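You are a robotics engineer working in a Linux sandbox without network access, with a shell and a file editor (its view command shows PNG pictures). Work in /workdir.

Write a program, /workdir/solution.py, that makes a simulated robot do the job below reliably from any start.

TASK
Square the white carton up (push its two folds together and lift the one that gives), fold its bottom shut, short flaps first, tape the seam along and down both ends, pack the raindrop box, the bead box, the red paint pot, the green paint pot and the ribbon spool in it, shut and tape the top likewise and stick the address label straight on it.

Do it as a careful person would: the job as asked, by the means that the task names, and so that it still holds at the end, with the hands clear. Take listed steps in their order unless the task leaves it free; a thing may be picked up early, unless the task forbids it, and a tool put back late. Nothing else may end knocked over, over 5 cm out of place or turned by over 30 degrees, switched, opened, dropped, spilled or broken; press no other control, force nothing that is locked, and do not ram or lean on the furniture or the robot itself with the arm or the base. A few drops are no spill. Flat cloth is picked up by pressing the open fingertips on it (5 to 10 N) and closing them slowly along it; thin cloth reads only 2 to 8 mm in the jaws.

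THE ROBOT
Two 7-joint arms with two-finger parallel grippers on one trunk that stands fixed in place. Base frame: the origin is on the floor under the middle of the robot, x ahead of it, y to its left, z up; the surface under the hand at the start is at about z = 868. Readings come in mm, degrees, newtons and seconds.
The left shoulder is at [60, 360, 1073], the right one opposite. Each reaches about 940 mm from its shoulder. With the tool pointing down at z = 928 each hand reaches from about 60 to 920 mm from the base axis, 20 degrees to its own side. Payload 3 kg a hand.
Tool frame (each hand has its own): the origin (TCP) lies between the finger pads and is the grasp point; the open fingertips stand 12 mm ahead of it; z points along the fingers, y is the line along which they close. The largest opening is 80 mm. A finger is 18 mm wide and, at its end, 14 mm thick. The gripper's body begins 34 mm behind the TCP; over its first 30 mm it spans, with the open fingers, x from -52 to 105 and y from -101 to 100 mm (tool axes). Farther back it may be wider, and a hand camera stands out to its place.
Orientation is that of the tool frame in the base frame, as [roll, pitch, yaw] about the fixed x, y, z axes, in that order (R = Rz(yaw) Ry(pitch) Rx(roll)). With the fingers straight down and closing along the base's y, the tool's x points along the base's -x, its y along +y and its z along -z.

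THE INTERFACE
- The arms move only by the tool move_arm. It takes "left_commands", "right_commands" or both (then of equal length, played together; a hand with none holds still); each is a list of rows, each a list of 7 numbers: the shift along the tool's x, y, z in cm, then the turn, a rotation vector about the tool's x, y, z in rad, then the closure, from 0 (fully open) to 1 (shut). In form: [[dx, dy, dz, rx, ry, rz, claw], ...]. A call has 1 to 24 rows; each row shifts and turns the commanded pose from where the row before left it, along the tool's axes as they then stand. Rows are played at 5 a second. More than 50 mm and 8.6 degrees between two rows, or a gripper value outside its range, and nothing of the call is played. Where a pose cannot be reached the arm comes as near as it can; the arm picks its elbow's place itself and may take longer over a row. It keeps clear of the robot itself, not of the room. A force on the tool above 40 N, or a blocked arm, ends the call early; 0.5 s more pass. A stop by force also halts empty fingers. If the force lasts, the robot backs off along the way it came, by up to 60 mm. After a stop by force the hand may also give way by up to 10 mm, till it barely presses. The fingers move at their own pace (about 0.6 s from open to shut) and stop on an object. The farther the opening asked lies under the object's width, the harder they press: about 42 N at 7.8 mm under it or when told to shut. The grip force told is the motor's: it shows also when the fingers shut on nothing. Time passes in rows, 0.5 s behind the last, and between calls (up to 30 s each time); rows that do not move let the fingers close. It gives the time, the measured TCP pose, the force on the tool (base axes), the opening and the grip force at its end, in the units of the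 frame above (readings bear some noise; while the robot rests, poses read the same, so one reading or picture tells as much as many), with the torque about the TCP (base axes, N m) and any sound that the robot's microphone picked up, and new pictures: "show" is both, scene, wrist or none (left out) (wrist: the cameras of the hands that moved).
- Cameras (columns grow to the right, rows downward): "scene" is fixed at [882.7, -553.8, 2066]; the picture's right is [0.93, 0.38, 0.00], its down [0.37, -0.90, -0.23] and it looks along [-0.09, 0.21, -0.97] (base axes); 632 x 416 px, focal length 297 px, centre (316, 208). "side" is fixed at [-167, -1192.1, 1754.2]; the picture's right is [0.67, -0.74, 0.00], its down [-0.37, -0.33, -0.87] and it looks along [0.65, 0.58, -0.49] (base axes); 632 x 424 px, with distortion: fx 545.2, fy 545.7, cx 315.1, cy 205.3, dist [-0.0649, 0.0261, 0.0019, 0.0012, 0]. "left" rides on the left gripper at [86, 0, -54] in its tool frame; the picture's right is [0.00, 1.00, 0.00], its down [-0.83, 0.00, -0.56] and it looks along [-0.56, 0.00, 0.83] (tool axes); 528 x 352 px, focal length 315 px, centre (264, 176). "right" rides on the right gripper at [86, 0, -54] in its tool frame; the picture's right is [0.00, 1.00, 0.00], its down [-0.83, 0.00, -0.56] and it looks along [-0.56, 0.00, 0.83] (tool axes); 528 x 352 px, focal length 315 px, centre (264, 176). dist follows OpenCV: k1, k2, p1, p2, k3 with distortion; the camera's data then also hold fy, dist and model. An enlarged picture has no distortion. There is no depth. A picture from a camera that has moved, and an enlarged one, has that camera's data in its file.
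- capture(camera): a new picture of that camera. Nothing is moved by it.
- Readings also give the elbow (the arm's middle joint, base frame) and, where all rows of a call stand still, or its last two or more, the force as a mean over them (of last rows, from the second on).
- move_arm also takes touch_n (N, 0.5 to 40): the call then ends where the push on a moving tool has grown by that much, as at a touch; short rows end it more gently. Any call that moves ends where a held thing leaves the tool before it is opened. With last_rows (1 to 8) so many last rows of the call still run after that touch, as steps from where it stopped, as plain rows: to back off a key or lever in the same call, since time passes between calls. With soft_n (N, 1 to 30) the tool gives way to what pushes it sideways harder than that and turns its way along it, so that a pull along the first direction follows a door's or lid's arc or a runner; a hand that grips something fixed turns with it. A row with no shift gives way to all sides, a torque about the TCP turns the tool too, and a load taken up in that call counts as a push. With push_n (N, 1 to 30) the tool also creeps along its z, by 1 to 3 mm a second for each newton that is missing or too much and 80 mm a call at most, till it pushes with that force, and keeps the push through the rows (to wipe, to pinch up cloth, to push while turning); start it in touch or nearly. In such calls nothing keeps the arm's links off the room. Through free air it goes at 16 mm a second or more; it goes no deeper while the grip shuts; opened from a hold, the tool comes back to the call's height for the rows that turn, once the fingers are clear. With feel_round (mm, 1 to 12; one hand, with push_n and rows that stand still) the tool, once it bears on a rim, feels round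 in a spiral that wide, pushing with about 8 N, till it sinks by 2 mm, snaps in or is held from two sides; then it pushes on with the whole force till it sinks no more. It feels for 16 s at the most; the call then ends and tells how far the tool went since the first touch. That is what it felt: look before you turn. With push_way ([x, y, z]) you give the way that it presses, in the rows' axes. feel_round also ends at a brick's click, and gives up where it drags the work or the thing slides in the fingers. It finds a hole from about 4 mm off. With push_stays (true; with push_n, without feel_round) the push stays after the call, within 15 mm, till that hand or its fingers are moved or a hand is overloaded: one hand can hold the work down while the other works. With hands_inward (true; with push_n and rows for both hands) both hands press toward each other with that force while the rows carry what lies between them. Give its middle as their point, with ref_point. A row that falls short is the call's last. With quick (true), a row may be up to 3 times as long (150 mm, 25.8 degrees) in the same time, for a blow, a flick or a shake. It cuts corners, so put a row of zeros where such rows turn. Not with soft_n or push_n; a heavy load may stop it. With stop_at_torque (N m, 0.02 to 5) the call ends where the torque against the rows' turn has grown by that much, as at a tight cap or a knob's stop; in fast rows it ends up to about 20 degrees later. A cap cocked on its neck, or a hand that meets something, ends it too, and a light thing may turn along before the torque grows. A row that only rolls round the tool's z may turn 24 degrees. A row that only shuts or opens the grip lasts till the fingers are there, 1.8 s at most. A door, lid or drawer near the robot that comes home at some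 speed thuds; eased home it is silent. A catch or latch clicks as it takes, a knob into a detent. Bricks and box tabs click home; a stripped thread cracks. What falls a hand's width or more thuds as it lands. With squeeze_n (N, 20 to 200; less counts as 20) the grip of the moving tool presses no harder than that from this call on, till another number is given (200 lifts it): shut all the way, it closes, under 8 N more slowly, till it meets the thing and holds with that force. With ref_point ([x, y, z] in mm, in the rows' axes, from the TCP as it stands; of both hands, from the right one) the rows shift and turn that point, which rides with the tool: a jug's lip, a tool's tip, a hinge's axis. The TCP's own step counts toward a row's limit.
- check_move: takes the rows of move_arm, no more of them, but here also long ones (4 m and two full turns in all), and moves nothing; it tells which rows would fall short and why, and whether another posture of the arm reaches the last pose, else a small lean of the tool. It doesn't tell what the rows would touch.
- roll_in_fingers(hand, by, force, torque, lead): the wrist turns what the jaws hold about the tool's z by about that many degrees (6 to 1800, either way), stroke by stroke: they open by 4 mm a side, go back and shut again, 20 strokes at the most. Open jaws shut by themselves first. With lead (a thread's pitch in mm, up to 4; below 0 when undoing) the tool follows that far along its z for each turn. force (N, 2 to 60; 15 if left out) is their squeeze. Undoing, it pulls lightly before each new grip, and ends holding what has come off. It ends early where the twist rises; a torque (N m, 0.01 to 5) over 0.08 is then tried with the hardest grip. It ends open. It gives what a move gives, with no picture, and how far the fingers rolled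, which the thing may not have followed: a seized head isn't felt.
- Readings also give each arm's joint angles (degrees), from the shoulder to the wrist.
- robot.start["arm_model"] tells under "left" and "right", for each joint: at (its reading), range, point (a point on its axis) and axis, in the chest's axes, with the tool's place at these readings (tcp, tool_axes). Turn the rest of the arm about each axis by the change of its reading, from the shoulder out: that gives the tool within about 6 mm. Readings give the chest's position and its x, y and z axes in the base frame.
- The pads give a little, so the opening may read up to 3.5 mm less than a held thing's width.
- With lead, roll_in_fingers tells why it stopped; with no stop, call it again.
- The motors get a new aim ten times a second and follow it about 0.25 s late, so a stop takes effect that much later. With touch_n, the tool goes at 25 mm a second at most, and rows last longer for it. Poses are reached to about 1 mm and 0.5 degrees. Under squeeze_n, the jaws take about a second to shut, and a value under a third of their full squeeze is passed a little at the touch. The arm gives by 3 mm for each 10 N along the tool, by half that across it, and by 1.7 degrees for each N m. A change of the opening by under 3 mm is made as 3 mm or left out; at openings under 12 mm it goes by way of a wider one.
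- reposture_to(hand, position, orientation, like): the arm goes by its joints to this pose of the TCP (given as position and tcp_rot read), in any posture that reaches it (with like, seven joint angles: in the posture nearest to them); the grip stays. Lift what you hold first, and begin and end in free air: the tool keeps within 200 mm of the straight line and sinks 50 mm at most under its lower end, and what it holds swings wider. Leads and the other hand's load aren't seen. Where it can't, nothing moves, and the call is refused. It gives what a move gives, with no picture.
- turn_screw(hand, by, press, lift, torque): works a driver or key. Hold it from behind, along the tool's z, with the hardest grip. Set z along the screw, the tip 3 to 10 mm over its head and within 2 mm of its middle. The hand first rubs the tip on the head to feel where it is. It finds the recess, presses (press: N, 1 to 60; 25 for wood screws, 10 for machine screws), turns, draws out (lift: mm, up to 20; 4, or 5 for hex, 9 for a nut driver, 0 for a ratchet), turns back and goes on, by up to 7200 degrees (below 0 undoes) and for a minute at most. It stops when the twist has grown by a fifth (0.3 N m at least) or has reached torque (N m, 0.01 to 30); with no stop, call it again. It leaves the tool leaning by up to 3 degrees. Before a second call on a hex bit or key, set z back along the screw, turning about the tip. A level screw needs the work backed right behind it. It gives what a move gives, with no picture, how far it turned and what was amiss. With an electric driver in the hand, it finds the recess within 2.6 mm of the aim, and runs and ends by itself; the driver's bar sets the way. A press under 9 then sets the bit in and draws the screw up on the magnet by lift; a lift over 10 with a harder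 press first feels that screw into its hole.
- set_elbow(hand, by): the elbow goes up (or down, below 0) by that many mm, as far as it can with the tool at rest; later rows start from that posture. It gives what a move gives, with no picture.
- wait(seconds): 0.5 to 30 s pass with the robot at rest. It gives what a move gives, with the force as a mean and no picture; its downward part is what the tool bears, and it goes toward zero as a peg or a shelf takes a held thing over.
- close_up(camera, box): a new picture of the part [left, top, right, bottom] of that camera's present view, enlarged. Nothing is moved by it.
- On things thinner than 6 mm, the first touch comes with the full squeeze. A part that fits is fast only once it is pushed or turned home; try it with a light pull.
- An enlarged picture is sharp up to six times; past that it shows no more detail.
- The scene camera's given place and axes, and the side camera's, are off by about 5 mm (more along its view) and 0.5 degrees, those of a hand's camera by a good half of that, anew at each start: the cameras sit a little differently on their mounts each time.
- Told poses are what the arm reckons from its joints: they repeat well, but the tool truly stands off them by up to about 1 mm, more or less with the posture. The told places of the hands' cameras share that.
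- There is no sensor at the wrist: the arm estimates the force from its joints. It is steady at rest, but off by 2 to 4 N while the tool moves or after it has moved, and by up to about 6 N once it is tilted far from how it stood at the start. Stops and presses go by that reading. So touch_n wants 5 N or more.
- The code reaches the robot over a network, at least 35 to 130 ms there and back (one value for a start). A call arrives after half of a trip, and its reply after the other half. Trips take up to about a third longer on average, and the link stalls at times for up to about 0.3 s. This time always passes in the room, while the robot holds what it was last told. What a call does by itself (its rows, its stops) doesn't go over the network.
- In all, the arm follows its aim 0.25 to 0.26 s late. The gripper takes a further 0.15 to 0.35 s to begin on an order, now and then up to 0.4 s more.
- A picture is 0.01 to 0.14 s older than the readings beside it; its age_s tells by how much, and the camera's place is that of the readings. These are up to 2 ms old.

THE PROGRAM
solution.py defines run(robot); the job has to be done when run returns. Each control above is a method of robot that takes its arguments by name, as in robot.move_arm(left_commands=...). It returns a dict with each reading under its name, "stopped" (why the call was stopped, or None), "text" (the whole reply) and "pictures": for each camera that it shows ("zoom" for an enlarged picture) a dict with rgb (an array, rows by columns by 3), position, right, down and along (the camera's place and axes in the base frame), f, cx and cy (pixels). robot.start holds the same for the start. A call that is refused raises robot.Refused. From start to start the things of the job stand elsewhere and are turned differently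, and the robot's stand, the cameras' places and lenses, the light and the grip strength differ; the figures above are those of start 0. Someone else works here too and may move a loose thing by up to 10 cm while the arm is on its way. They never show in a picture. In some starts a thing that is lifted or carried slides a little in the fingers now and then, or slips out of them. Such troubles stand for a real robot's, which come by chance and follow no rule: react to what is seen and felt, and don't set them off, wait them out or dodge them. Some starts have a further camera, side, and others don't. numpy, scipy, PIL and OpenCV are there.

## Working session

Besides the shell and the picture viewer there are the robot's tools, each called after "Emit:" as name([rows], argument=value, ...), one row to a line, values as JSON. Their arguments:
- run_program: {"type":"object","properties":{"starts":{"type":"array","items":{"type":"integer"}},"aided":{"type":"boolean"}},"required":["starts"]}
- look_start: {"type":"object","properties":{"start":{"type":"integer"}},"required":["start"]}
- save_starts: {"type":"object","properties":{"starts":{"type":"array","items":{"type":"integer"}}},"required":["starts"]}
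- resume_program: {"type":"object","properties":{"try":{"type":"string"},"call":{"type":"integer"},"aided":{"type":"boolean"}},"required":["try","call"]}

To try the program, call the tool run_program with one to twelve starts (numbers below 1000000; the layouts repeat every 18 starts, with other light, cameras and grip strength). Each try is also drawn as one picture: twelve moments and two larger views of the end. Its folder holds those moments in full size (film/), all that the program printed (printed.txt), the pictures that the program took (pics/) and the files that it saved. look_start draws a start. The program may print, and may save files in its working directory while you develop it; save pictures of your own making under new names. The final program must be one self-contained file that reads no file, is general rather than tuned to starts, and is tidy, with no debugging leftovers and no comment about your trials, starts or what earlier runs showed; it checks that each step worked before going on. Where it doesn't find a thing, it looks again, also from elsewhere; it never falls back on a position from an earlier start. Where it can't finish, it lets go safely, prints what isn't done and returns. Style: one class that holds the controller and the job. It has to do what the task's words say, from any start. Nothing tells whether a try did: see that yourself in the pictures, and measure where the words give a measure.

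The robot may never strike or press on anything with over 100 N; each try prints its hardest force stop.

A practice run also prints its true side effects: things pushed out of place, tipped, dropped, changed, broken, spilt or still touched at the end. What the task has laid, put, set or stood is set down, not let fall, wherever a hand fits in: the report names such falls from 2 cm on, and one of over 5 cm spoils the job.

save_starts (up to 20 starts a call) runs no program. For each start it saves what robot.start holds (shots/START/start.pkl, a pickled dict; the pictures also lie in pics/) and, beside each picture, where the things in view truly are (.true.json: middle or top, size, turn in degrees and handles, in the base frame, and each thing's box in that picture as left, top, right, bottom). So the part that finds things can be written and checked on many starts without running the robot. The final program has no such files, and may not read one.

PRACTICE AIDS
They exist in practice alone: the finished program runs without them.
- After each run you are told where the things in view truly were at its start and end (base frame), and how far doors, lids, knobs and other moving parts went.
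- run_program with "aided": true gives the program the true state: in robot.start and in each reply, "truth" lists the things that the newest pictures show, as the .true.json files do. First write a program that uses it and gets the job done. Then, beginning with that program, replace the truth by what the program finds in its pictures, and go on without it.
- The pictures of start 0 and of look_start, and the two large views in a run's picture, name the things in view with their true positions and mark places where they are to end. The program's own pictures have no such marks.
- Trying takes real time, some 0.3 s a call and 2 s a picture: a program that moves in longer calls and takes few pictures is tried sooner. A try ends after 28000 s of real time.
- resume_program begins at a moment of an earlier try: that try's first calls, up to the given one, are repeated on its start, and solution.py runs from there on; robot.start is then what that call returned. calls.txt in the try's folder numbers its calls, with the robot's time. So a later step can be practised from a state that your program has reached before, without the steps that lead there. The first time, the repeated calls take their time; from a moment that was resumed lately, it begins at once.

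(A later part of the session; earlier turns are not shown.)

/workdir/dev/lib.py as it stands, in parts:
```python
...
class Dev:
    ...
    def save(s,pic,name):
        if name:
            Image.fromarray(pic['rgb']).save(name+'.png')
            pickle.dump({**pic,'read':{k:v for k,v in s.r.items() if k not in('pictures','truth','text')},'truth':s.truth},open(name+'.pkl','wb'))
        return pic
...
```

Emit:
run_program(starts=[28,27,29,19,20,31,32,33,34,36], aided=true)

```text
start 28: the program ran to its end; ended at 634 s after 384 calls; force stops 1, the hardest at 40 N; side effects: none; picture: runs/075_start28/film.png
truly, at the start (base frame, mm): raindrop box middle [709.0, -88.0, 884.0], turned 175.0 degrees; white carton inside top [608.0, -260.0, 971.0], turned -92.0 degrees; bead box middle [573.0, 106.0, 885.0], turned -63.0 degrees; red paint pot middle [564.0, -9.0, 890.0], turned -129.0 degrees; green paint pot middle [482.0, 127.0, 890.0], turned 12.0 degrees; ribbon spool middle [481.0, -61.0, 881.0], turned 162.0 degrees; address label middle [753.0, 78.0, 943.0], turned -62.0 degrees; label feeder middle [773.0, 88.0, 905.0], turned -62.0 degrees; white carton left bottom flap middle [556.0, -243.0, 877.0], turned to 0.0 degrees (shut 90.0, open 0.0); white carton front bottom flap middle [552.0, -258.0, 870.0], turned to 0.0 degrees (shut 90.0, open 0.0); white carton back bottom flap middle [544.0, -458.0, 881.0], turned to 0.0 degrees (shut 90.0, open 0.0); white carton left wall middle [649.0, -247.0, 877.0], turned to 2.0 degrees (shut 90.0, open 0.0); white carton right bottom flap middle [547.0, -473.0, 873.0], turned to -0.0 degrees (shut 90.0, open 0.0); open cardboard box middle [717.0, 528.0, 988.0], turned -87.0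 degrees; white carton back wall middle [640.0, -461.0, 881.0], turned to 178.0 degrees (shut 90.0, open 0.0); white carton left top flap middle [741.0, -250.0, 877.0], turned to 0.0 degrees (shut 90.0, open 0.0)
truly, at the end (base frame, mm): white carton middle [519.0, -175.0, 1014.0], turned -176.0 degrees; raindrop box middle [466.0, 225.0, 884.0], turned 180.0 degrees; white carton inside top [527.0, -276.0, 1054.0], turned -176.0 degrees; bead box middle [573.0, 106.0, 885.0], turned -63.0 degrees; red paint pot middle [468.0, 48.0, 890.0], turned -39.0 degrees; green paint pot middle [482.0, 127.0, 890.0], turned 12.0 degrees; ribbon spool middle [558.0, 193.0, 881.0], turned -108.0 degrees; address label middle [753.0, 78.0, 943.0], turned -62.0 degrees; white carton back bottom flap middle [531.0, -340.0, 1094.0], turned to 48.0 degrees (shut 90.0, open 0.0); white carton right bottom flap middle [461.0, -282.0, 1058.0], turned to 87.7 degrees (shut 90.0, open 0.0); white carton back wall middle [534.0, -378.0, 1014.0], turned to 90.2 degrees (shut 90.0, open 0.0); white carton right wall middle [410.0, -285.0, 1014.0], turned to 89.8 degrees (shut 90.0, open 0.0); white carton front bottom flap middle [522.0, -215.0, 1091.0], turned to 52.3 degrees (shut 90.0, open 0.0); white carton left bottom flap middle [593.0, -271.0, 1058.0], turned to 88.0 degrees (shut 90.0, open 0.0); white carton back top flap middle [534.0, -378.0, 918.0], turned to 0.2 degrees (shut 90.0, open 0.0); white carton right top flap middle [410.0, -285.0, 922.0], turned to -0.0 degrees (shut 90.0, open 0.0)
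truly, parts that move: white carton left bottom flap turns from 90 (shut) to 0 (open) degrees: 0 at the start, 0 to 107.4 on the way, 88 at the end; white carton front bottom flap turns from 90 (shut) to 0 (open) degrees: 0 at the start, -23.6 to 90.2 on the way, 52.3 at the end; white carton back bottom flap turns from 90 (shut) to 0 (open) degrees: 0 at the start, -23.3 to 90.2 on the way, 48 at the end; white carton left wall turns from 90 (shut) to 0 (open) degrees: 2 at the start, 2 to 104.6 on the way, 89.8 at the end; white carton right bottom flap turns from 90 (shut) to 0 (open) degrees: -0 at the start, -0.4 to 107 on the way, 87.7 at the end; white carton back wall turns from 90 (shut) to 0 (open) degrees: 178 at the start, 75.4 to 178 on the way, 90.2 at the end; white carton left top flap turns from 90 (shut) to 0 (open) degrees: 0 at the start, 0 to 0 on the way, 0 at the end; third bench drawer slides from 0 (shut) to 360 (open) mm: 0 at the start, 0 to 0 on the way, 0 at the end
STUCK shut could not fold the flaps in

start 27: the program ran to its end; ended at 1225 s after 772 calls; force stops 1, the hardest at 42 N; side effects: none; picture: runs/075_start27/film.png
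truly, at the start (base frame, mm): white carton middle [725.0, -197.0, 870.0], turned -104.0 degrees; raindrop box middle [730.0, 9.0, 884.0], turned 17.0 degrees; white carton inside top [687.0, -187.0, 971.0], turned -104.0 degrees; bead box middle [701.0, 164.0, 885.0], turned -5.0 degrees; red paint pot middle [647.0, 241.0, 890.0], turned 9.0 degrees; green paint pot middle [520.0, 59.0, 890.0], turned 46.0 degrees; ribbon spool middle [606.0, 117.0, 881.0], turned -147.0 degrees; address label middle [871.0, -29.0, 943.0], turned -88.0 degrees; white carton back bottom flap middle [582.0, -366.0, 881.0], turned to 0.0 degrees (shut 90.0, open 0.0); white carton right bottom flap middle [582.0, -382.0, 873.0], turned to -0.0 degrees (shut 90.0, open 0.0); white carton back wall middle [676.0, -390.0, 881.0], turned to 178.0 degrees (shut 90.0, open 0.0); white carton front bottom flap middle [632.0, -173.0, 870.0], turned to 0.0 degrees (shut 90.0, open 0.0); white carton left bottom flap middle [640.0, -159.0, 877.0], turned to 0.0 degrees (shut 90.0, open 0.0); white carton right wall middle [672.0, -405.0, 873.0], turned to 2.0 degrees (shut 90.0, open 0.0); white carton left wall middle [729.0, -182.0, 877.0], turned to 2.0 degrees (shut 90.0, open 0.0); white carton back top flap middle [769.0, -414.0, 881.0], turned to 0.0 degrees (shut 90.0, open 0.0)
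truly, at the end (base frame, mm): white carton middle [551.0, -138.0, 915.0], turned 18.0 degrees; raindrop box middle [602.0, -288.0, 891.0], turned 18.0 degrees; white carton inside top [582.0, -235.0, 876.0], turned 18.0 degrees; bead box middle [559.0, -162.0, 893.0], turned 108.0 degrees; red paint pot middle [605.0, -212.0, 898.0], turned 73.0 degrees; green paint pot middle [552.0, -228.0, 898.0], turned -101.0 degrees; address label middle [871.0, -29.0, 943.0], turned -88.0 degrees; white carton back top flap middle [603.0, -294.0, 992.0], turned to 52.1 degrees (shut 90.0, open 0.0); white carton left top flap middle [520.0, -255.0, 959.0], turned to 88.0 degrees (shut 90.0, open 0.0); white carton left wall middle [472.0, -272.0, 915.0], turned to 89.7 degrees (shut 90.0, open 0.0); white carton back wall middle [615.0, -331.0, 915.0], turned to 90.3 degrees (shut 90.0, open 0.0); white carton front top flap middle [563.0, -176.0, 992.0], turned to 52.1 degrees (shut 90.0, open 0.0); white carton left bottom flap middle [520.0, -255.0, 873.0], turned to 89.8 degrees (shut 90.0, open 0.0)
truly, parts that move: white carton back bottom flap turns from 90 (shut) to 0 (open) degrees: 0 at the start, -23.5 to 90.2 on the way, 90 at the end; white carton right bottom flap turns from 90 (shut) to 0 (open) degrees: -0 at the start, -0.4 to 107.1 on the way, 89.8 at the end; white carton back wall turns from 90 (shut) to 0 (open) degrees: 178 at the start, 76 to 178 on the way, 90.3 at the end; white carton front bottom flap turns from 90 (shut) to 0 (open) degrees: 0 at the start, -22.3 to 90.2 on the way, 90 at the end; white carton left bottom flap turns from 90 (shut) to 0 (open) degrees: 0 at the start, 0 to 107.8 on the way, 89.8 at the end; white carton right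 wall turns from 90 (shut) to 0 (open) degrees: 2 at the start, 2 to 104 on the way, 89.7 at the end; white carton left wall turns from 90 (shut) to 0 (open) degrees: 2 at the start, 2 to 104 on the way, 89.7 at the end; white carton back top flap turns from 90 (shut) to 0 (open) degrees: 0 at the start, -16.4 to 90.2 on the way, 52.1 at the end
STUCK shut2 could not fold the flaps in

start 29: the program ran to its end; ended at 1270 s after 799 calls; force stops 0; side effects: none; picture: runs/075_start29/film.png
truly, at the start (base frame, mm): white carton middle [660.0, -130.0, 870.0], turned -90.0 degrees; raindrop box middle [707.0, 53.0, 884.0], turned -52.0 degrees; white carton inside top [620.0, -130.0, 971.0], turned -90.0 degrees; bead box middle [682.0, 155.0, 885.0], turned -31.0 degrees; red paint pot middle [522.0, 42.0, 890.0], turned -38.0 degrees; green paint pot middle [527.0, 277.0, 890.0], turned 173.0 degrees; ribbon spool middle [711.0, 240.0, 881.0], turned -138.0 degrees; address label middle [808.0, 100.0, 943.0], turned -90.0 degrees; white carton left bottom flap middle [568.0, -115.0, 877.0], turned to 0.0 degrees (shut 90.0, open 0.0); white carton front bottom flap middle [564.0, -130.0, 870.0], turned to 0.0 degrees (shut 90.0, open 0.0); white carton left wall middle [660.0, -115.0, 877.0], turned to 2.0 degrees (shut 90.0, open 0.0); white carton back bottom flap middle [564.0, -330.0, 881.0], turned to 0.0 degrees (shut 90.0, open 0.0); white carton right bottom flap middle [567.0, -345.0, 873.0], turned to -0.0 degrees (shut 90.0, open 0.0); white carton back wall middle [660.0, -330.0, 881.0], turned to 178.0 degrees (shut 90.0, open 0.0); white carton right wall middle [660.0, -345.0, 873.0], turned to 2.0 degrees (shut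 90.0, open 0.0); white carton left top flap middle [752.0, -115.0, 877.0], turned to 0.0 degrees (shut 90.0, open 0.0)
truly, at the end (base frame, mm): white carton middle [600.0, -28.0, 915.0], turned 9.0 degrees; raindrop box middle [623.0, -180.0, 891.0], turned -172.0 degrees; white carton inside top [616.0, -128.0, 876.0], turned 9.0 degrees; bead box middle [603.0, -55.0, 893.0], turned -81.0 degrees; red paint pot middle [637.0, -114.0, 898.0], turned -94.0 degrees; ribbon spool middle [619.0, -164.0, 920.0], turned 141.0 degrees; address label middle [605.0, -80.0, 963.0], turned -81.0 degrees
truly, parts that move: white carton left bottom flap turns from 90 (shut) to 0 (open) degrees: 0 at the start, 0 to 107 on the way, 89.8 at the end; white carton front bottom flap turns from 90 (shut) to 0 (open) degrees: 0 at the start, -24.3 to 90.3 on the way, 90 at the end; white carton left wall turns from 90 (shut) to 0 (open) degrees: 2 at the start, 2 to 103.9 on the way, 90.2 at the end; white carton back bottom flap turns from 90 (shut) to 0 (open) degrees: 0 at the start, -24 to 90.2 on the way, 90 at the end; white carton right bottom flap turns from 90 (shut) to 0 (open) degrees: -0 at the start, -0 to 106.6 on the way, 89.8 at the end; white carton back wall turns from 90 (shut) to 0 (open) degrees: 178 at the start, 76.1 to 178 on the way, 89.8 at the end; white carton right wall turns from 90 (shut) to 0 (open) degrees: 2 at the start, 2 to 103.9 on the way, 90.2 at the end; white carton left top flap turns from 90 (shut) to 0 (open) degrees: 0 at the start, 0 to 103.2 on the way, 89.9 at the end

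start 19: the program ran to its end; ended at 1281 s after 792 calls; force stops 1, the hardest at 41 N; side effects: none; picture: runs/075_start19/film.png
truly, at the start (base frame, mm): white carton middle [610.0, -237.0, 870.0], turned -89.0 degrees; raindrop box middle [635.0, 225.0, 884.0], turned -89.0 degrees; white carton inside top [571.0, -238.0, 971.0], turned -89.0 degrees; bead box middle [565.0, 88.0, 885.0], turned 86.0 degrees; red paint pot middle [813.0, -142.0, 890.0], turned -177.0 degrees; green paint pot middle [663.0, 37.0, 890.0], turned 67.0 degrees; ribbon spool middle [628.0, -52.0, 881.0], turned -79.0 degrees; address label middle [765.0, 21.0, 943.0], turned -98.0 degrees; white carton left bottom flap middle [518.0, -224.0, 877.0], turned to 0.0 degrees (shut 90.0, open 0.0); white carton front bottom flap middle [514.0, -239.0, 870.0], turned to 0.0 degrees (shut 90.0, open 0.0); white carton back bottom flap middle [518.0, -439.0, 881.0], turned to 0.0 degrees (shut 90.0, open 0.0); white carton left wall middle [610.0, -222.0, 877.0], turned to 2.0 degrees (shut 90.0, open 0.0); white carton back wall middle [615.0, -437.0, 881.0], turned to 178.0 degrees (shut 90.0, open 0.0); white carton left top flap middle [702.0, -220.0, 877.0], turned to 0.0 degrees (shut 90.0, open 0.0); white carton front top flap middle [707.0, -235.0, 870.0], turned to 0.0 degrees (shut 90.0, open 0.0); white carton back top flap middle [711.0, -435.0, 881.0], turned to 0.0 degrees (shut 90.0, open 0.0)
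truly, at the end (base frame, mm): white carton middle [523.0, -148.0, 915.0], turned 15.0 degrees; raindrop box middle [565.0, -303.0, 891.0], turned -165.0 degrees; white carton inside top [550.0, -246.0, 876.0], turned 15.0 degrees; red paint pot middle [570.0, -235.0, 898.0], turned -76.0 degrees; green paint pot middle [521.0, -246.0, 898.0], turned 26.0 degrees; ribbon spool middle [559.0, -288.0, 920.0], turned -114.0 degrees; address label middle [765.0, 21.0, 943.0], turned -98.0 degrees; white carton back top flap middle [567.0, -306.0, 993.0], turned to 51.9 degrees (shut 90.0, open 0.0); white carton left top flap middle [487.0, -264.0, 959.0], turned to 87.8 degrees (shut 90.0, open 0.0); white carton left wall middle [438.0, -278.0, 916.0], turned to 89.9 degrees (shut 90.0, open 0.0); white carton back wall middle [578.0, -345.0, 916.0], turned to 90.1 degrees (shut 90.0, open 0.0); white carton front top flap middle [534.0, -187.0, 992.0], turned to 52.0 degrees (shut 90.0, open 0.0); open cardboard box middle [717.0, 528.0, 988.0], turned -87.0 degrees; white carton left bottom flap middle [487.0, -264.0, 874.0], turned to 89.8 degrees (shut 90.0, open 0.0); white carton right top flap middle [614.0, -229.0, 959.0], turned to 87.8 degrees (shut 90.0, open 0.0); red tape gun middle [605.0, -624.0, 897.0], turned 13.0 degrees
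truly, parts that move: white carton left bottom flap turns from 90 (shut) to 0 (open) degrees: 0 at the start, 0 to 106.2 on the way, 89.8 at the end; white carton front bottom flap turns from 90 (shut) to 0 (open) degrees: 0 at the start, -23.9 to 90.2 on the way, 90 at the end; white carton back bottom flap turns from 90 (shut) to 0 (open) degrees: 0 at the start, -23.7 to 90.2 on the way, 89.9 at the end; white carton left wall turns from 90 (shut) to 0 (open) degrees: 2 at the start, 2 to 104.8 on the way, 89.9 at the end; white carton back wall turns from 90 (shut) to 0 (open) degrees: 178 at the start, 75.2 to 178 on the way, 90.1 at the end; white carton left top flap turns from 90 (shut) to 0 (open) degrees: 0 at the start, 0 to 103.2 on the way, 87.8 at the end; white carton front top flap turns from 90 (shut) to 0 (open) degrees: 0 at the start, -17.5 to 90.2 on the way, 52 at the end; white carton back top flap turns from 90 (shut) to 0 (open) degrees: 0 at the start, -17.5 to 90.2 on the way, 51.9 at the end
STUCK shut2 could not fold the flaps in

start 20: the program ran to its end; ended at 633 s after 380 calls; force stops 2, the hardest at 40 N; side effects: none; picture: runs/075_start20/film.png
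truly, at the start (base frame, mm): white carton middle [663.0, -235.0, 870.0], turned -99.0 degrees; raindrop box middle [642.0, -40.0, 884.0], turned 88.0 degrees; white carton inside top [624.0, -229.0, 971.0], turned -99.0 degrees; bead box middle [606.0, 193.0, 885.0], turned 162.0 degrees; red paint pot middle [527.0, -31.0, 890.0], turned -79.0 degrees; green paint pot middle [500.0, 74.0, 890.0], turned 126.0 degrees; ribbon spool middle [609.0, 54.0, 881.0], turned 167.0 degrees; address label middle [763.0, 29.0, 943.0], turned -57.0 degrees; white carton left bottom flap middle [574.0, -205.0, 877.0], turned to 0.0 degrees (shut 90.0, open 0.0); white carton front bottom flap middle [568.0, -220.0, 870.0], turned to 0.0 degrees (shut 90.0, open 0.0); white carton back bottom flap middle [536.0, -417.0, 881.0], turned to 0.0 degrees (shut 90.0, open 0.0); white carton left wall middle [665.0, -220.0, 877.0], turned to 2.0 degrees (shut 90.0, open 0.0); white carton right bottom flap middle [537.0, -432.0, 873.0], turned to -0.0 degrees (shut 90.0, open 0.0); label feeder middle [782.0, 41.0, 905.0], turned -57.0 degrees; white carton back wall middle [631.0, -432.0, 881.0], turned to 178.0 degrees (shut 90.0, open 0.0); white carton right wall middle [628.0, -448.0, 873.0], turned to 2.0 degrees (shut 90.0, open 0.0)
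truly, at the end (base frame, mm): white carton middle [512.0, -172.0, 1014.0], turned -163.0 degrees; raindrop box middle [468.0, 256.0, 884.0], turned 179.0 degrees; white carton inside top [542.0, -269.0, 1054.0], turned -163.0 degrees; bead box middle [606.0, 193.0, 885.0], turned 162.0 degrees; red paint pot middle [469.0, 166.0, 890.0], turned -78.0 degrees; green paint pot middle [500.0, 74.0, 890.0], turned 126.0 degrees; ribbon spool middle [609.0, 54.0, 881.0], turned 167.0 degrees; address label middle [763.0, 29.0, 943.0], turned -57.0 degrees; white carton back bottom flap middle [561.0, -331.0, 1094.0], turned to 48.4 degrees (shut 90.0, open 0.0); white carton right bottom flap middle [479.0, -289.0, 1058.0], turned to 87.6 degrees (shut 90.0, open 0.0); white carton right wall middle [430.0, -304.0, 1014.0], turned to 89.9 degrees (shut 90.0, open 0.0); white carton back wall middle [572.0, -367.0, 1014.0], turned to 90.1 degrees (shut 90.0, open 0.0); white carton front bottom flap middle [523.0, -209.0, 1094.0], turned to 48.7 degrees (shut 90.0, open 0.0); white carton right top flap middle [430.0, -303.0, 922.0], turned to -0.0 degrees (shut 90.0, open 0.0); white carton left bottom flap middle [605.0, -250.0, 1058.0], turned to 87.6 degrees (shut 90.0, open 0.0); white carton back top flap middle [571.0, -366.0, 918.0], turned to 1.3 degrees (shut 90.0, open 0.0)
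truly, parts that move: white carton left bottom flap turns from 90 (shut) to 0 (open) degrees: 0 at the start, -1.4 to 106.5 on the way, 87.6 at the end; white carton front bottom flap turns from 90 (shut) to 0 (open) degrees: 0 at the start, -20.6 to 90.2 on the way, 48.7 at the end; white carton back bottom flap turns from 90 (shut) to 0 (open) degrees: 0 at the start, -21.2 to 90.2 on the way, 48.4 at the end; white carton left wall turns from 90 (shut) to 0 (open) degrees: 2 at the start, 2 to 92 on the way, 89.8 at the end; white carton right bottom flap turns from 90 (shut) to 0 (open) degrees: -0 at the start, -1.4 to 105.8 on the way, 87.6 at the end; white carton back wall turns from 90 (shut) to 0 (open) degrees: 178 at the start, 88 to 178 on the way, 90.1 at the end; white carton right wall turns from 90 (shut) to 0 (open) degrees: 2 at the start, 2 to 92 on the way, 89.9 at the end; third bench drawer slides from 0 (shut) to 360 (open) mm: 0 at the start, 0 to 0 on the way, 0 at the end
STUCK shut could not fold the flaps in

start 31: the program ran to its end; ended at 585 s after 377 calls; force stops 0; side effects: none; picture: runs/075_start31/film.png
truly, at the start (base frame, mm): white carton middle [660.0, -80.0, 870.0], turned -90.0 degrees; raindrop box middle [681.0, 88.0, 884.0], turned 57.0 degrees; white carton inside top [620.0, -80.0, 971.0], turned -90.0 degrees; bead box middle [653.0, 230.0, 885.0], turned -104.0 degrees; red paint pot middle [560.0, 86.0, 890.0], turned 61.0 degrees; green paint pot middle [641.0, 294.0, 890.0], turned 172.0 degrees; ribbon spool middle [526.0, 324.0, 881.0], turned 68.0 degrees; address label middle [808.0, 150.0, 943.0], turned -90.0 degrees; white carton back bottom flap middle [564.0, -280.0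, 881.0], turned to 0.0 degrees (shut 90.0, open 0.0); white carton right bottom flap middle [568.0, -295.0, 873.0], turned to -0.0 degrees (shut 90.0, open 0.0); white carton left bottom flap middle [568.0, -65.0, 877.0], turned to 0.0 degrees (shut 90.0, open 0.0); white carton front bottom flap middle [564.0, -80.0, 870.0], turned to 0.0 degrees (shut 90.0, open 0.0); white carton back wall middle [660.0, -280.0, 881.0], turned to 178.0 degrees (shut 90.0, open 0.0); white carton left wall middle [660.0, -65.0, 877.0], turned to 2.0 degrees (shut 90.0, open 0.0); white carton back top flap middle [756.0, -280.0, 881.0], turned to 0.0 degrees (shut 90.0, open 0.0); white carton left top flap middle [752.0, -65.0, 877.0], turned to 0.0 degrees (shut 90.0, open 0.0)
truly, at the end (base frame, mm): white carton middle [604.0, -38.0, 1014.0], turned -160.0 degrees; raindrop box middle [518.0, 180.0, 884.0], turned 90.0 degrees; white carton inside top [639.0, -134.0, 1054.0], turned -160.0 degrees; bead box middle [653.0, 230.0, 885.0], turned -104.0 degrees; red paint pot middle [745.0, 268.0, 890.0], turned -30.0 degrees; green paint pot middle [641.0, 294.0, 890.0], turned 172.0 degrees; ribbon spool middle [526.0, 324.0, 881.0], turned 68.0 degrees; address label middle [808.0, 150.0, 943.0], turned -90.0 degrees; white carton right wall middle [529.0, -175.0, 1014.0], turned to 89.9 degrees (shut 90.0, open 0.0); white carton right bottom flap middle [577.0, -157.0, 1058.0], turned to 87.8 degrees (shut 90.0, open 0.0); white carton back bottom flap middle [660.0, -192.0, 1091.0], turned to 52.3 degrees (shut 90.0, open 0.0); white carton back wall middle [674.0, -229.0, 1014.0], turned to 90.1 degrees (shut 90.0, open 0.0)
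truly, parts that move: white carton back bottom flap turns from 90 (shut) to 0 (open) degrees: 0 at the start, -23 to 90.2 on the way, 52.3 at the end; white carton right bottom flap turns from 90 (shut) to 0 (open) degrees: -0 at the start, -0 to 106.8 on the way, 87.8 at the end; white carton left bottom flap turns from 90 (shut) to 0 (open) degrees: 0 at the start, 0 to 107.9 on the way, 87.8 at the end; white carton front bottom flap turns from 90 (shut) to 0 (open) degrees: 0 at the start, -23 to 90.2 on the way, 52.3 at the end; white carton back wall turns from 90 (shut) to 0 (open) degrees: 178 at the start, 75.3 to 178 on the way, 90.1 at the end; white carton left wall turns from 90 (shut) to 0 (open) degrees: 2 at the start, 2 to 104.7 on the way, 89.8 at the end; white carton back top flap turns from 90 (shut) to 0 (open) degrees: 0 at the start, -0.4 to 2 on the way, 1.7 at the end; white carton left top flap turns from 90 (shut) to 0 (open) degrees: 0 at the start, 0 to 0 on the way, 0 at the end
STUCK shut could not fold the flaps in

start 32: the program ran to its end; ended at 609 s after 388 calls; force stops 0; side effects: none; picture: runs/075_start32/film.png
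truly, at the start (base frame, mm): white carton middle [587.0, -229.0, 870.0], turned -91.0 degrees; raindrop box middle [644.0, -29.0, 884.0], turned -102.0 degrees; white carton inside top [547.0, -228.0, 971.0], turned -91.0 degrees; bead box middle [668.0, 90.0, 885.0], turned -113.0 degrees; red paint pot middle [536.0, -44.0, 890.0], turned -139.0 degrees; green paint pot middle [614.0, 173.0, 890.0], turned 144.0 degrees; ribbon spool middle [482.0, 42.0, 881.0], turned 22.0 degrees; address label middle [786.0, -31.0, 943.0], turned -118.0 degrees; white carton back bottom flap middle [486.0, -427.0, 881.0], turned to 0.0 degrees (shut 90.0, open 0.0); white carton right bottom flap middle [490.0, -442.0, 873.0], turned to -0.0 degrees (shut 90.0, open 0.0); white carton back wall middle [583.0, -429.0, 881.0], turned to 178.0 degrees (shut 90.0, open 0.0); white carton right wall middle [582.0, -444.0, 873.0], turned to 2.0 degrees (shut 90.0, open 0.0); white carton left bottom flap middle [495.0, -212.0, 877.0], turned to 0.0 degrees (shut 90.0, open 0.0); white carton front bottom flap middle [490.0, -227.0, 870.0], turned to 0.0 degrees (shut 90.0, open 0.0); white carton left wall middle [587.0, -214.0, 877.0], turned to 2.0 degrees (shut 90.0, open 0.0); white carton back top flap middle [679.0, -431.0, 881.0], turned to 0.0 degrees (shut 90.0, open 0.0)
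truly, at the end (base frame, mm): white carton middle [546.0, -152.0, 1014.0], turned -169.0 degrees; raindrop box middle [468.0, 135.0, 884.0], turned -90.0 degrees; white carton inside top [566.0, -252.0, 1054.0], turned -169.0 degrees; bead box middle [668.0, 90.0, 885.0], turned -113.0 degrees; red paint pot middle [560.0, 45.0, 890.0], turned -141.0 degrees; green paint pot middle [614.0, 173.0, 890.0], turned 144.0 degrees; ribbon spool middle [482.0, 42.0, 881.0], turned 22.0 degrees; address label middle [786.0, -31.0, 943.0], turned -118.0 degrees; white carton back wall middle [586.0, -352.0, 1014.0], turned to 90.0 degrees (shut 90.0, open 0.0); white carton back bottom flap middle [576.0, -302.0, 1060.0], turned to 90.2 degrees (shut 90.0, open 0.0); open cardboard box middle [717.0, 528.0, 988.0], turned -87.0 degrees; white carton right bottom flap middle [501.0, -265.0, 1056.0], turned to 90.0 degrees (shut 90.0, open 0.0); white carton right wall middle [451.0, -275.0, 1014.0], turned to 90.0 degrees (shut 90.0, open 0.0); white carton back top flap middle [585.0, -351.0, 918.0], turned to 1.2 degrees (shut 90.0, open 0.0)
truly, parts that move: white carton back bottom flap turns from 90 (shut) to 0 (open) degrees: 0 at the start, -22.9 to 90.2 on the way, 90.2 at the end; white carton right bottom flap turns from 90 (shut) to 0 (open) degrees: -0 at the start, -0.7 to 106.6 on the way, 90 at the end; white carton back wall turns from 90 (shut) to 0 (open) degrees: 178 at the start, 75.9 to 178 on the way, 90 at the end; white carton right wall turns from 90 (shut) to 0 (open) degrees: 2 at the start, 2 to 104.1 on the way, 90 at the end; white carton left bottom flap turns from 90 (shut) to 0 (open) degrees: 0 at the start, 0 to 106.5 on the way, 90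 at the end; white carton front bottom flap turns from 90 (shut) to 0 (open) degrees: 0 at the start, -23.4 to 90.3 on the way, 90.2 at the end; white carton left wall turns from 90 (shut) to 0 (open) degrees: 2 at the start, 2 to 104.1 on the way, 90 at the end; white carton back top flap turns from 90 (shut) to 0 (open) degrees: 0 at the start, -0.2 to 2.3 on the way, 1.2 at the end
STUCK tape could not find the tape gun

start 33: the program ran to its end; ended at 1265 s after 784 calls; force stops 0; side effects: none; picture: runs/075_start33/film.png
truly, at the start (base frame, mm): raindrop box middle [560.0, 39.0, 884.0], turned -80.0 degrees; white carton inside top [619.0, -176.0, 971.0], turned -90.0 degrees; bead box middle [550.0, 170.0, 885.0], turned -34.0 degrees; red paint pot middle [541.0, 258.0, 890.0], turned 60.0 degrees; green paint pot middle [674.0, 215.0, 890.0], turned 97.0 degrees; ribbon spool middle [746.0, 258.0, 881.0], turned 1.0 degrees; address label middle [772.0, 88.0, 943.0], turned -104.0 degrees; white carton left bottom flap middle [566.0, -161.0, 877.0], turned to 0.0 degrees (shut 90.0, open 0.0); white carton front bottom flap middle [563.0, -176.0, 870.0], turned to 0.0 degrees (shut 90.0, open 0.0); white carton left wall middle [659.0, -160.0, 877.0], turned to 2.0 degrees (shut 90.0, open 0.0); white carton back bottom flap middle [563.0, -376.0, 881.0], turned to 0.0 degrees (shut 90.0, open 0.0); white carton left top flap middle [751.0, -160.0, 877.0], turned to 0.0 degrees (shut 90.0, open 0.0); white carton right bottom flap middle [567.0, -391.0, 873.0], turned to -0.0 degrees (shut 90.0, open 0.0); white carton back wall middle [660.0, -375.0, 881.0], turned to 178.0 degrees (shut 90.0, open 0.0); white carton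 front top flap middle [755.0, -175.0, 870.0], turned to 0.0 degrees (shut 90.0, open 0.0); white carton right wall middle [660.0, -391.0, 873.0], turned to 2.0 degrees (shut 90.0, open 0.0)
truly, at the end (base frame, mm): white carton middle [607.0, -27.0, 915.0], turned 10.0 degrees; raindrop box middle [631.0, -181.0, 891.0], turned -170.0 degrees; white carton inside top [625.0, -127.0, 876.0], turned 10.0 degrees; bead box middle [609.0, -55.0, 893.0], turned 100.0 degrees; red paint pot middle [644.0, -114.0, 898.0], turned 114.0 degrees; green paint pot middle [597.0, -121.0, 898.0], turned -118.0 degrees; ribbon spool middle [629.0, -162.0, 920.0], turned -50.0 degrees; address label middle [616.0, -79.0, 963.0], turned -80.0 degrees
truly, parts that move: white carton left bottom flap turns from 90 (shut) to 0 (open) degrees: 0 at the start, -1.5 to 107.8 on the way, 89.8 at the end; white carton front bottom flap turns from 90 (shut) to 0 (open) degrees: 0 at the start, -21.8 to 90.2 on the way, 90 at the end; white carton left wall turns from 90 (shut) to 0 (open) degrees: 2 at the start, 2 to 102.3 on the way, 89.9 at the end; white carton back bottom flap turns from 90 (shut) to 0 (open) degrees: 0 at the start, -21.2 to 90.2 on the way, 90 at the end; white carton left top flap turns from 90 (shut) to 0 (open) degrees: 0 at the start, 0 to 103.1 on the way, 89.9 at the end; white carton right bottom flap turns from 90 (shut) to 0 (open) degrees: -0 at the start, -1.5 to 106.6 on the way, 89.8 at the end; white carton back wall turns from 90 (shut) to 0 (open) degrees: 178 at the start, 77.7 to 178 on the way, 90.1 at the end; white carton front top flap turns from 90 (shut) to 0 (open) degrees: 0 at the start, -17.7 to 90.2 on the way, 90.1 at the end

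start 34: the program ran to its end; ended at 1407 s after 872 calls; force stops 3, the hardest at 63 N; side effects: none; picture: runs/075_start34/film.png
truly, at the start (base frame, mm): white carton middle [659.0, -290.0, 870.0], turned -108.0 degrees; raindrop box middle [674.0, 168.0, 884.0], turned -52.0 degrees; white carton inside top [622.0, -278.0, 971.0], turned -108.0 degrees; bead box middle [566.0, 32.0, 885.0], turned 126.0 degrees; red paint pot middle [486.0, -194.0, 890.0], turned -109.0 degrees; green paint pot middle [567.0, -48.0, 890.0], turned -76.0 degrees; ribbon spool middle [653.0, -52.0, 881.0], turned -156.0 degrees; address label middle [805.0, -77.0, 943.0], turned -84.0 degrees; white carton left bottom flap middle [576.0, -247.0, 877.0], turned to 0.0 degrees (shut 90.0, open 0.0); white carton front bottom flap middle [568.0, -261.0, 870.0], turned to 0.0 degrees (shut 90.0, open 0.0); white carton back bottom flap middle [506.0, -451.0, 881.0], turned to 0.0 degrees (shut 90.0, open 0.0); white carton right bottom flap middle [505.0, -466.0, 873.0], turned to -0.0 degrees (shut 90.0, open 0.0); white carton left wall middle [664.0, -276.0, 877.0], turned to 2.0 degrees (shut 90.0, open 0.0); white carton back wall middle [598.0, -480.0, 881.0], turned to 178.0 degrees (shut 90.0, open 0.0); white carton right wall middle [593.0, -495.0, 873.0], turned to 2.0 degrees (shut 90.0, open 0.0); white carton left top flap middle [752.0, -304.0, 877.0], turned to 0.0 degrees (shut 90.0, open 0.0)
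truly, at the end (base frame, mm): white carton middle [518.0, -143.0, 915.0], turned 17.0 degrees; raindrop box middle [568.0, -291.0, 891.0], turned -162.0 degrees; white carton inside top [548.0, -241.0, 876.0], turned 17.0 degrees; bead box middle [529.0, -168.0, 893.0], turned -73.0 degrees; red paint pot middle [573.0, -220.0, 898.0], turned -44.0 degrees; green paint pot middle [523.0, -235.0, 898.0], turned 128.0 degrees; ribbon spool middle [563.0, -276.0, 920.0], turned -168.0 degrees; address label middle [805.0, -77.0, 943.0], turned -84.0 degrees; white carton back top flap middle [566.0, -300.0, 992.0], turned to 52.2 degrees (shut 90.0, open 0.0); white carton left top flap middle [485.0, -260.0, 959.0], turned to 87.8 degrees (shut 90.0, open 0.0); white carton left wall middle [436.0, -276.0, 915.0], turned to 90.0 degrees (shut 90.0, open 0.0); white carton back wall middle [578.0, -338.0, 915.0], turned to 90.0 degrees (shut 90.0, open 0.0); white carton front top flap middle [529.0, -182.0, 992.0], turned to 52.2 degrees (shut 90.0, open 0.0); open cardboard box middle [717.0, 478.0, 988.0], turned -87.0 degrees; white carton left bottom flap middle [485.0, -260.0, 873.0], turned to 89.8 degrees (shut 90.0, open 0.0); white carton right top flap middle [611.0, -221.0, 959.0], turned to 87.9 degrees (shut 90.0, open 0.0)
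truly, parts that move: white carton left bottom flap turns from 90 (shut) to 0 (open) degrees: 0 at the start, -1.4 to 107.9 on the way, 89.8 at the end; white carton front bottom flap turns from 90 (shut) to 0 (open) degrees: 0 at the start, -21 to 90.2 on the way, 90 at the end; white carton back bottom flap turns from 90 (shut) to 0 (open) degrees: 0 at the start, -21.3 to 90.2 on the way, 90 at the end; white carton right bottom flap turns from 90 (shut) to 0 (open) degrees: -0 at the start, -1.4 to 105.6 on the way, 89.8 at the end; white carton left wall turns from 90 (shut) to 0 (open) degrees: 2 at the start, 2 to 97.4 on the way, 90 at the end; white carton back wall turns from 90 (shut) to 0 (open) degrees: 178 at the start, 82.6 to 178 on the way, 90 at the end; white carton right wall turns from 90 (shut) to 0 (open) degrees: 2 at the start, 2 to 97.4 on the way, 90 at the end; white carton left top flap turns from 90 (shut) to 0 (open) degrees: 0 at the start, 0 to 103.2 on the way, 87.8 at the end
STUCK tape2 could not tape the seam

start 36: the program ran to its end; ended at 1266 s after 886 calls; force stops 2, the hardest at 40 N; side effects: none; picture: runs/075_start36/film.png
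truly, at the start (base frame, mm): raindrop box middle [727.0, -8.0, 884.0], turned -114.0 degrees; white carton inside top [670.0, -180.0, 971.0], turned -90.0 degrees; bead box middle [681.0, 227.0, 885.0], turned -100.0 degrees; red paint pot middle [606.0, 247.0, 890.0], turned -168.0 degrees; green paint pot middle [767.0, 183.0, 890.0], turned 91.0 degrees; ribbon spool middle [631.0, -23.0, 881.0], turned -124.0 degrees; address label middle [858.0, 50.0, 943.0], turned -90.0 degrees; white carton left bottom flap middle [618.0, -165.0, 877.0], turned to 0.0 degrees (shut 90.0, open 0.0); white carton back bottom flap middle [614.0, -380.0, 881.0], turned to 0.0 degrees (shut 90.0, open 0.0); white carton front bottom flap middle [614.0, -180.0, 870.0], turned to 0.0 degrees (shut 90.0, open 0.0); white carton right bottom flap middle [618.0, -395.0, 873.0], turned to -0.0 degrees (shut 90.0, open 0.0); white carton left wall middle [710.0, -165.0, 877.0], turned to 2.0 degrees (shut 90.0, open 0.0); white carton back wall middle [710.0, -380.0, 881.0], turned to 178.0 degrees (shut 90.0, open 0.0); white carton right wall middle [710.0, -395.0, 873.0], turned to 2.0 degrees (shut 90.0, open 0.0); white carton left top flap middle [802.0, -165.0, 877.0], turned to 0.0 degrees (shut 90.0, open 0.0); white carton back top flap middle [806.0, -380.0, 881.0], turned to 0.0 degrees (shut 90.0, open 0.0)
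truly, at the end (base frame, mm): white carton middle [536.0, -58.0, 915.0], turned 92.0 degrees; raindrop box middle [545.0, 146.0, 884.0], turned 0.0 degrees; white carton inside top [638.0, -55.0, 876.0], turned 92.0 degrees; bead box middle [681.0, 227.0, 885.0], turned -100.0 degrees; red paint pot middle [606.0, 247.0, 890.0], turned -168.0 degrees; green paint pot middle [767.0, 183.0, 890.0], turned 91.0 degrees; ribbon spool middle [630.0, 165.0, 881.0], turned -124.0 degrees; address label middle [858.0, 50.0, 943.0], turned -90.0 degrees
truly, parts that move: white carton left bottom flap turns from 90 (shut) to 0 (open) degrees: 0 at the start, 0 to 107.9 on the way, 89.8 at the end; white carton back bottom flap turns from 90 (shut) to 0 (open) degrees: 0 at the start, -24.1 to 90.2 on the way, 89.8 at the end; white carton front bottom flap turns from 90 (shut) to 0 (open) degrees: 0 at the start, -21.6 to 90.2 on the way, 89.9 at the end; white carton right bottom flap turns from 90 (shut) to 0 (open) degrees: -0 at the start, -0.9 to 106.8 on the way, 89.8 at the end; white carton left wall turns from 90 (shut) to 0 (open) degrees: 2 at the start, 2 to 103.9 on the way, 89.7 at the end; white carton back wall turns from 90 (shut) to 0 (open) degrees: 178 at the start, 76.1 to 178 on the way, 90.3 at the end; white carton right wall turns from 90 (shut) to 0 (open) degrees: 2 at the start, 2 to 103.9 on the way, 89.7 at the end; white carton left top flap turns from 90 (shut) to 0 (open) degrees: 0 at the start, 0 to 0 on the way, 0 at the end
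STUCK pack could not get the raindrop box into the carton
```

```bash
cd /workdir/dev; ./T 10
```

```text
## 075_start19
shut2 NOTE setback the flaps were not felt
shut2 1175 hold_flaps.feel L[477 -223 990] F[-3 -3 4] w65 STOP stopped in row 1 (left hand): the force on the tool passed its limit at 41 N (th 
shut2 NOTE setback stopped in row 1 (left hand): the force on the tool passed its limit at 41 N (the readings are from after the stop); the commanded pose i
shut2 STUCK shut2 could not fold the flaps in
## 075_start20
shut SEE carton 2 [-24.1 -4. 0.1] (([551.3, -196.8]), 11.1)
shut NOTE setback the flaps were not felt
shut 540 hold_flaps.feel L[463 -225 1089] F[-3 -1 4] w66 STOP stopped in row 1 (left hand): the force on the tool passed its limit at 40 N (th 
shut NOTE setback stopped in row 1 (left hand): the force on the tool passed its limit at 40 N (the readings are from after the stop); the commanded pose i
shut STUCK shut could not fold the flaps in
## 075_start27
plan SEE bead box 6 [7.7 -2.3 -84.2] (([708.7, 161.7]), 0.8)
plan SEE red paint pot 6 [-15.7 -4.6 -0. ] (([631.3, 236.4]), 0.0)
shut2 NOTE setback the flaps were not felt
shut2 1205 hold_flaps.feel L[490 -230 1001] F[-4 2 8] w52 STOP stopped in row 1 (left hand): the force on the tool passed its limit at 42 N (th 
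shut2 NOTE setback stopped in row 1 (left hand): the force on the tool passed its limit at 42 N (the readings are from after the stop); the commanded pose i
shut2 STUCK shut2 could not fold the flaps in
## 075_start28
shut 450 hold_flaps.feel L[489 -199 1091] F[1 -1 4] w65 STOP stopped in row 1 (left hand): the force on the tool passed its limit at 40 N (th 
shut NOTE setback stopped in row 1 (left hand): the force on the tool passed its limit at 40 N (the readings are from after the stop); the commanded pose i
shut NOTE setback the flaps were not felt
shut STUCK shut could not fold the flaps in
## 075_start29
shut2 981 fold_long_flaps.press L[548 -88 1018] F[-1 5 8] w0 SHORT (row 3: the arm would meet the other arm; short by 4.0 mm and 2.0 degrees) 
label label -0.3 0 [963.0, 963.0] [0.1 49.6 1.2]
## 075_start31
erect SEE ribbon spool 1 [6.7 -2.9 -0. ] (([532.7, 321.1]), 0.0)
shut NOTE setback the flaps were not felt
shut STUCK shut could not fold the flaps in
## 075_start32
erect NOTE moved red paint pot [65. 2. 0.] to [601. -42. 890.] tilt 0 hands [660 116]
erect SEE red paint pot 1 [-20.3 -1.2 0. ] (([591.7, -42.2]), 0.0)
shut SEE carton 2 [-6.2 -1.8 -0.2] (([572.5, -204.9]), 9.8)
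shut NOTE setback the flaps were not felt
tape NOTE moved red tape gun [55. -26. -30.] to [635. -259. 1188.] tilt 76 hands [161 102]
tape 571 attempt.roll_tape L[550 -174 1081] F[0 3 3] w0 q[-15 40 68 109 -23 16 65] e[299 347 1295] heard=rip STOP stopped in row 11 (right hand): the held 
tape NOTE setback stopped in row 11 (right hand): the held thing left the tool; the commanded pose is now the measured one
tape SEE gun 1 None None
tape STUCK tape could not find the tape gun
## 075_start33
plan SEE ribbon spool 6 [12.3 1.9 -0. ] (([758.3, 259.9]), 0.0)
label label 0.0 0 [963.0, 963.0] [0.6 51.8 1.2]
## 075_start34
shut SEE carton 2 [-14.8 1. 0.1] (([540.6, -234.8]), 11.1)
pack NOTE moved ribbon spool [-56. 0. 0.] to [572. 46. 881.] tilt 0 hands [100 658]
pack SEE ribbon spool 1 [10.3 1. -0. ] (([575.3, 47. ]), 0.0)
tape2 1206 attempt.roll_tape R[695 -199 1095] F[0 -1 -3] w22 q[-2 42 -4 83 90 119 49] e[335 -379 1248] STOP stopped in row 7 (left hand): the force on the t
tape2 NOTE setback stopped in row 7 (left hand): the force on the tool passed its limit at 40 N (the readings are from after the stop) (hand on the other ar
tape2 STUCK tape2 could not tape the seam
## 075_start36
pack SEE raindrop box 1 [-14.2 14. -89. ] (([540.8, 188. ]), -0.0)
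pack NOTE setback could not pick up the raindrop box
pack NOTE not inside raindrop box [218.2 81. 16. ] -1.0 0
pack 902 drag_clear.drag L[570 169 912] F[1 1 0] w9 STOP stopped in row 4 (left hand): the force on the tool passed its limit at 40 N (th 
pack STUCK pack could not get the raindrop box into the carton
```

```bash
cd /workdir/dev; grep -n "hold_flaps" ../runs/075_start28/log.txt | cut -c1-200 | head -24; python3 - <<'E'
import glob
from PIL import Image
fs=sorted(glob.glob('/workdir/runs/075_start28/a*setback*'))[:2]+sorted(glob.glob('/workdir/runs/075_start34/a*setback*'))[:2]+sorted(glob.glob('/workdir/runs/075_start32/a*'))[-2:]
print(fs)
W=Image.new('RGB',(1264,421*3))
for i,f in enumerate(fs):
    im=Image.open(f); W.paste(im.resize((632,421)),(632*(i%2),421*(i//2)))
W.save('/workdir/pics/s.png')
E
```

```text
274:443 even_flaps.hold_flaps L[ 490 -201 1150] F[ 1 -2  2] w80 | C[ 546  -92 1014] y-165 t90 lb89 fb53 bb44 lw89 rb89
275:446 even_flaps.hold_flaps L[ 488 -200 1092] F[ 0 -1 35] w55 | C[ 538 -105 1014] y-161 t90 lb89 fb70 bb45 lw89 rb89 ft4
276:447 hold_flaps.feel L[ 488 -200 1092] F[ 0 -1 35] w55 | C[ 538 -105 1014] y-161 t90 lb89 fb70 bb45 lw89 rb89 ft4
277:448 hold_flaps.feel L[ 488 -200 1091] F[ 1  0 38] w55 | C[ 538 -104 1014] y-161 t90 lb89 fb70 bb45 lw89 rb89 ft5
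278:449 hold_flaps.feel L[ 488 -199 1090] F[ 0 -1 39] w55 | C[ 538 -104 1014] y-161 t90 lb89 fb70 bb45 lw89 rb89 ft5
279:450 hold_flaps.feel L[ 488 -199 1090] F[ 0  1 40] w55 | C[ 538 -104 1014] y-161 t90 lb89 fb70 bb45 lw89 rb89 ft5
280:450 hold_flaps.feel L[ 489 -199 1091] F[ 1 -1  4] w65 STOP stopped in row 1 (left hand): the force on the tool passed its limit at 40 N (th | C[ 540 -104 1014] y-162 t90 lb89 fb69 bb45 lw89 rb89
313:516 even_flaps.hold_flaps L[ 481 -231 1152] F[2 0 1] w80 | C[ 539 -137 1014] y-161 t90 lb88 fb51 bb48 lw90 rb88
314:519 even_flaps.hold_flaps L[ 480 -231 1091] F[ 2 -1 29] w55 | C[ 537 -132 1014] y-161 t90 lb89 fb71 bb47 lw90 rb89 ft4
315:520 hold_flaps.feel L[ 480 -231 1091] F[ 2 -1 29] w55 | C[ 537 -132 1014] y-161 t90 lb89 fb71 bb47 lw90 rb89 ft4
316:521 hold_flaps.feel L[ 480 -230 1091] F[ 3  1 30] w55 | C[ 537 -132 1014] y-161 t90 lb89 fb71 bb47 lw90 rb89 ft4
317:522 hold_flaps.feel L[ 480 -230 1090] F[ 4  1 32] w55 | C[ 537 -131 1014] y-161 t90 lb89 fb72 bb47 lw90 rb89 ft5
318:522 hold_flaps.feel L[ 480 -230 1089] F[ 2  1 32] w55 | C[ 537 -131 1014] y-161 t90 lb89 fb72 bb47 lw90 rb89 ft5
319:523 hold_flaps.feel L[ 479 -230 1089] F[ 1  0 34] w55 | C[ 536 -131 1014] y-161 t90 lb89 fb72 bb47 lw90 rb89 ft5
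320:524 hold_flaps.feel L[ 479 -230 1089] F[ 1  0 34] w55 | C[ 536 -131 1014] y-161 t90 lb89 fb73 bb47 lw90 rb89 ft5
321:525 hold_flaps.feel L[ 479 -230 1088] F[ 3 -1 35] w55 | C[ 536 -130 1014] y-161 t90 lb89 fb73 bb47 lw90 rb89 ft5
322:526 hold_flaps.feel L[ 479 -230 1088] F[ 2 -2 37] w56 | C[ 536 -130 1014] y-161 t90 lb89 fb74 bb47 lw90 rb89 ft6
323:526 hold_flaps.feel L[ 479 -230 1087] F[ 2 -2 38] w56 | C[ 536 -129 1014] y-161 t90 lb89 fb74 bb47 lw90 rb89 ft6
324:527 hold_flaps.feel L[ 479 -230 1087] F[ 3  0 37] w56 | C[ 536 -129 1014] y-161 t90 lb89 fb74 bb47 lw90 rb89 ft6
325:528 hold_flaps.feel L[ 479 -230 1086] F[ 2 -1 38] w56 | C[ 536 -129 1014] y-161 t90 lb89 fb75 bb47 lw90 rb89 ft6
326:529 hold_flaps.feel L[ 479 -230 1086] F[ 1  0 39] w56 | C[ 536 -129 1014] y-161 t90 lb89 fb75 bb47 lw90 rb89 ft6
359:592 even_flaps.hold_flaps L[ 462 -257 1154] F[2 0 2] w80 | C[ 533 -162 1014] y-168 t90 lb88 fb52 bb48 lw90 rb88
360:596 even_flaps.hold_flaps L[ 461 -256 1091] F[ 1  0 27] w56 | C[ 527 -162 1014] y-166 t90 lb89 fb71 bb49 lw90 rb89 ft4
361:597 hold_flaps.feel L[ 461 -256 1091] F[ 1 -1 28] w56 | C[ 527 -162 1014] y-166 t90 lb89 fb72 bb49 lw90 rb89 ft4
['/workdir/runs/075_start28/a0450_setback.png', '/workdir/runs/075_start28/a0529_setback.png', '/workdir/runs/075_start34/a1206_setback.png', '/workdir/runs/075_start34/a1285_setback.png', '/workdir/runs/075_start32/a0571_setback.png', '/workdir/runs/075_start32/a0608_stuck.png']
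```

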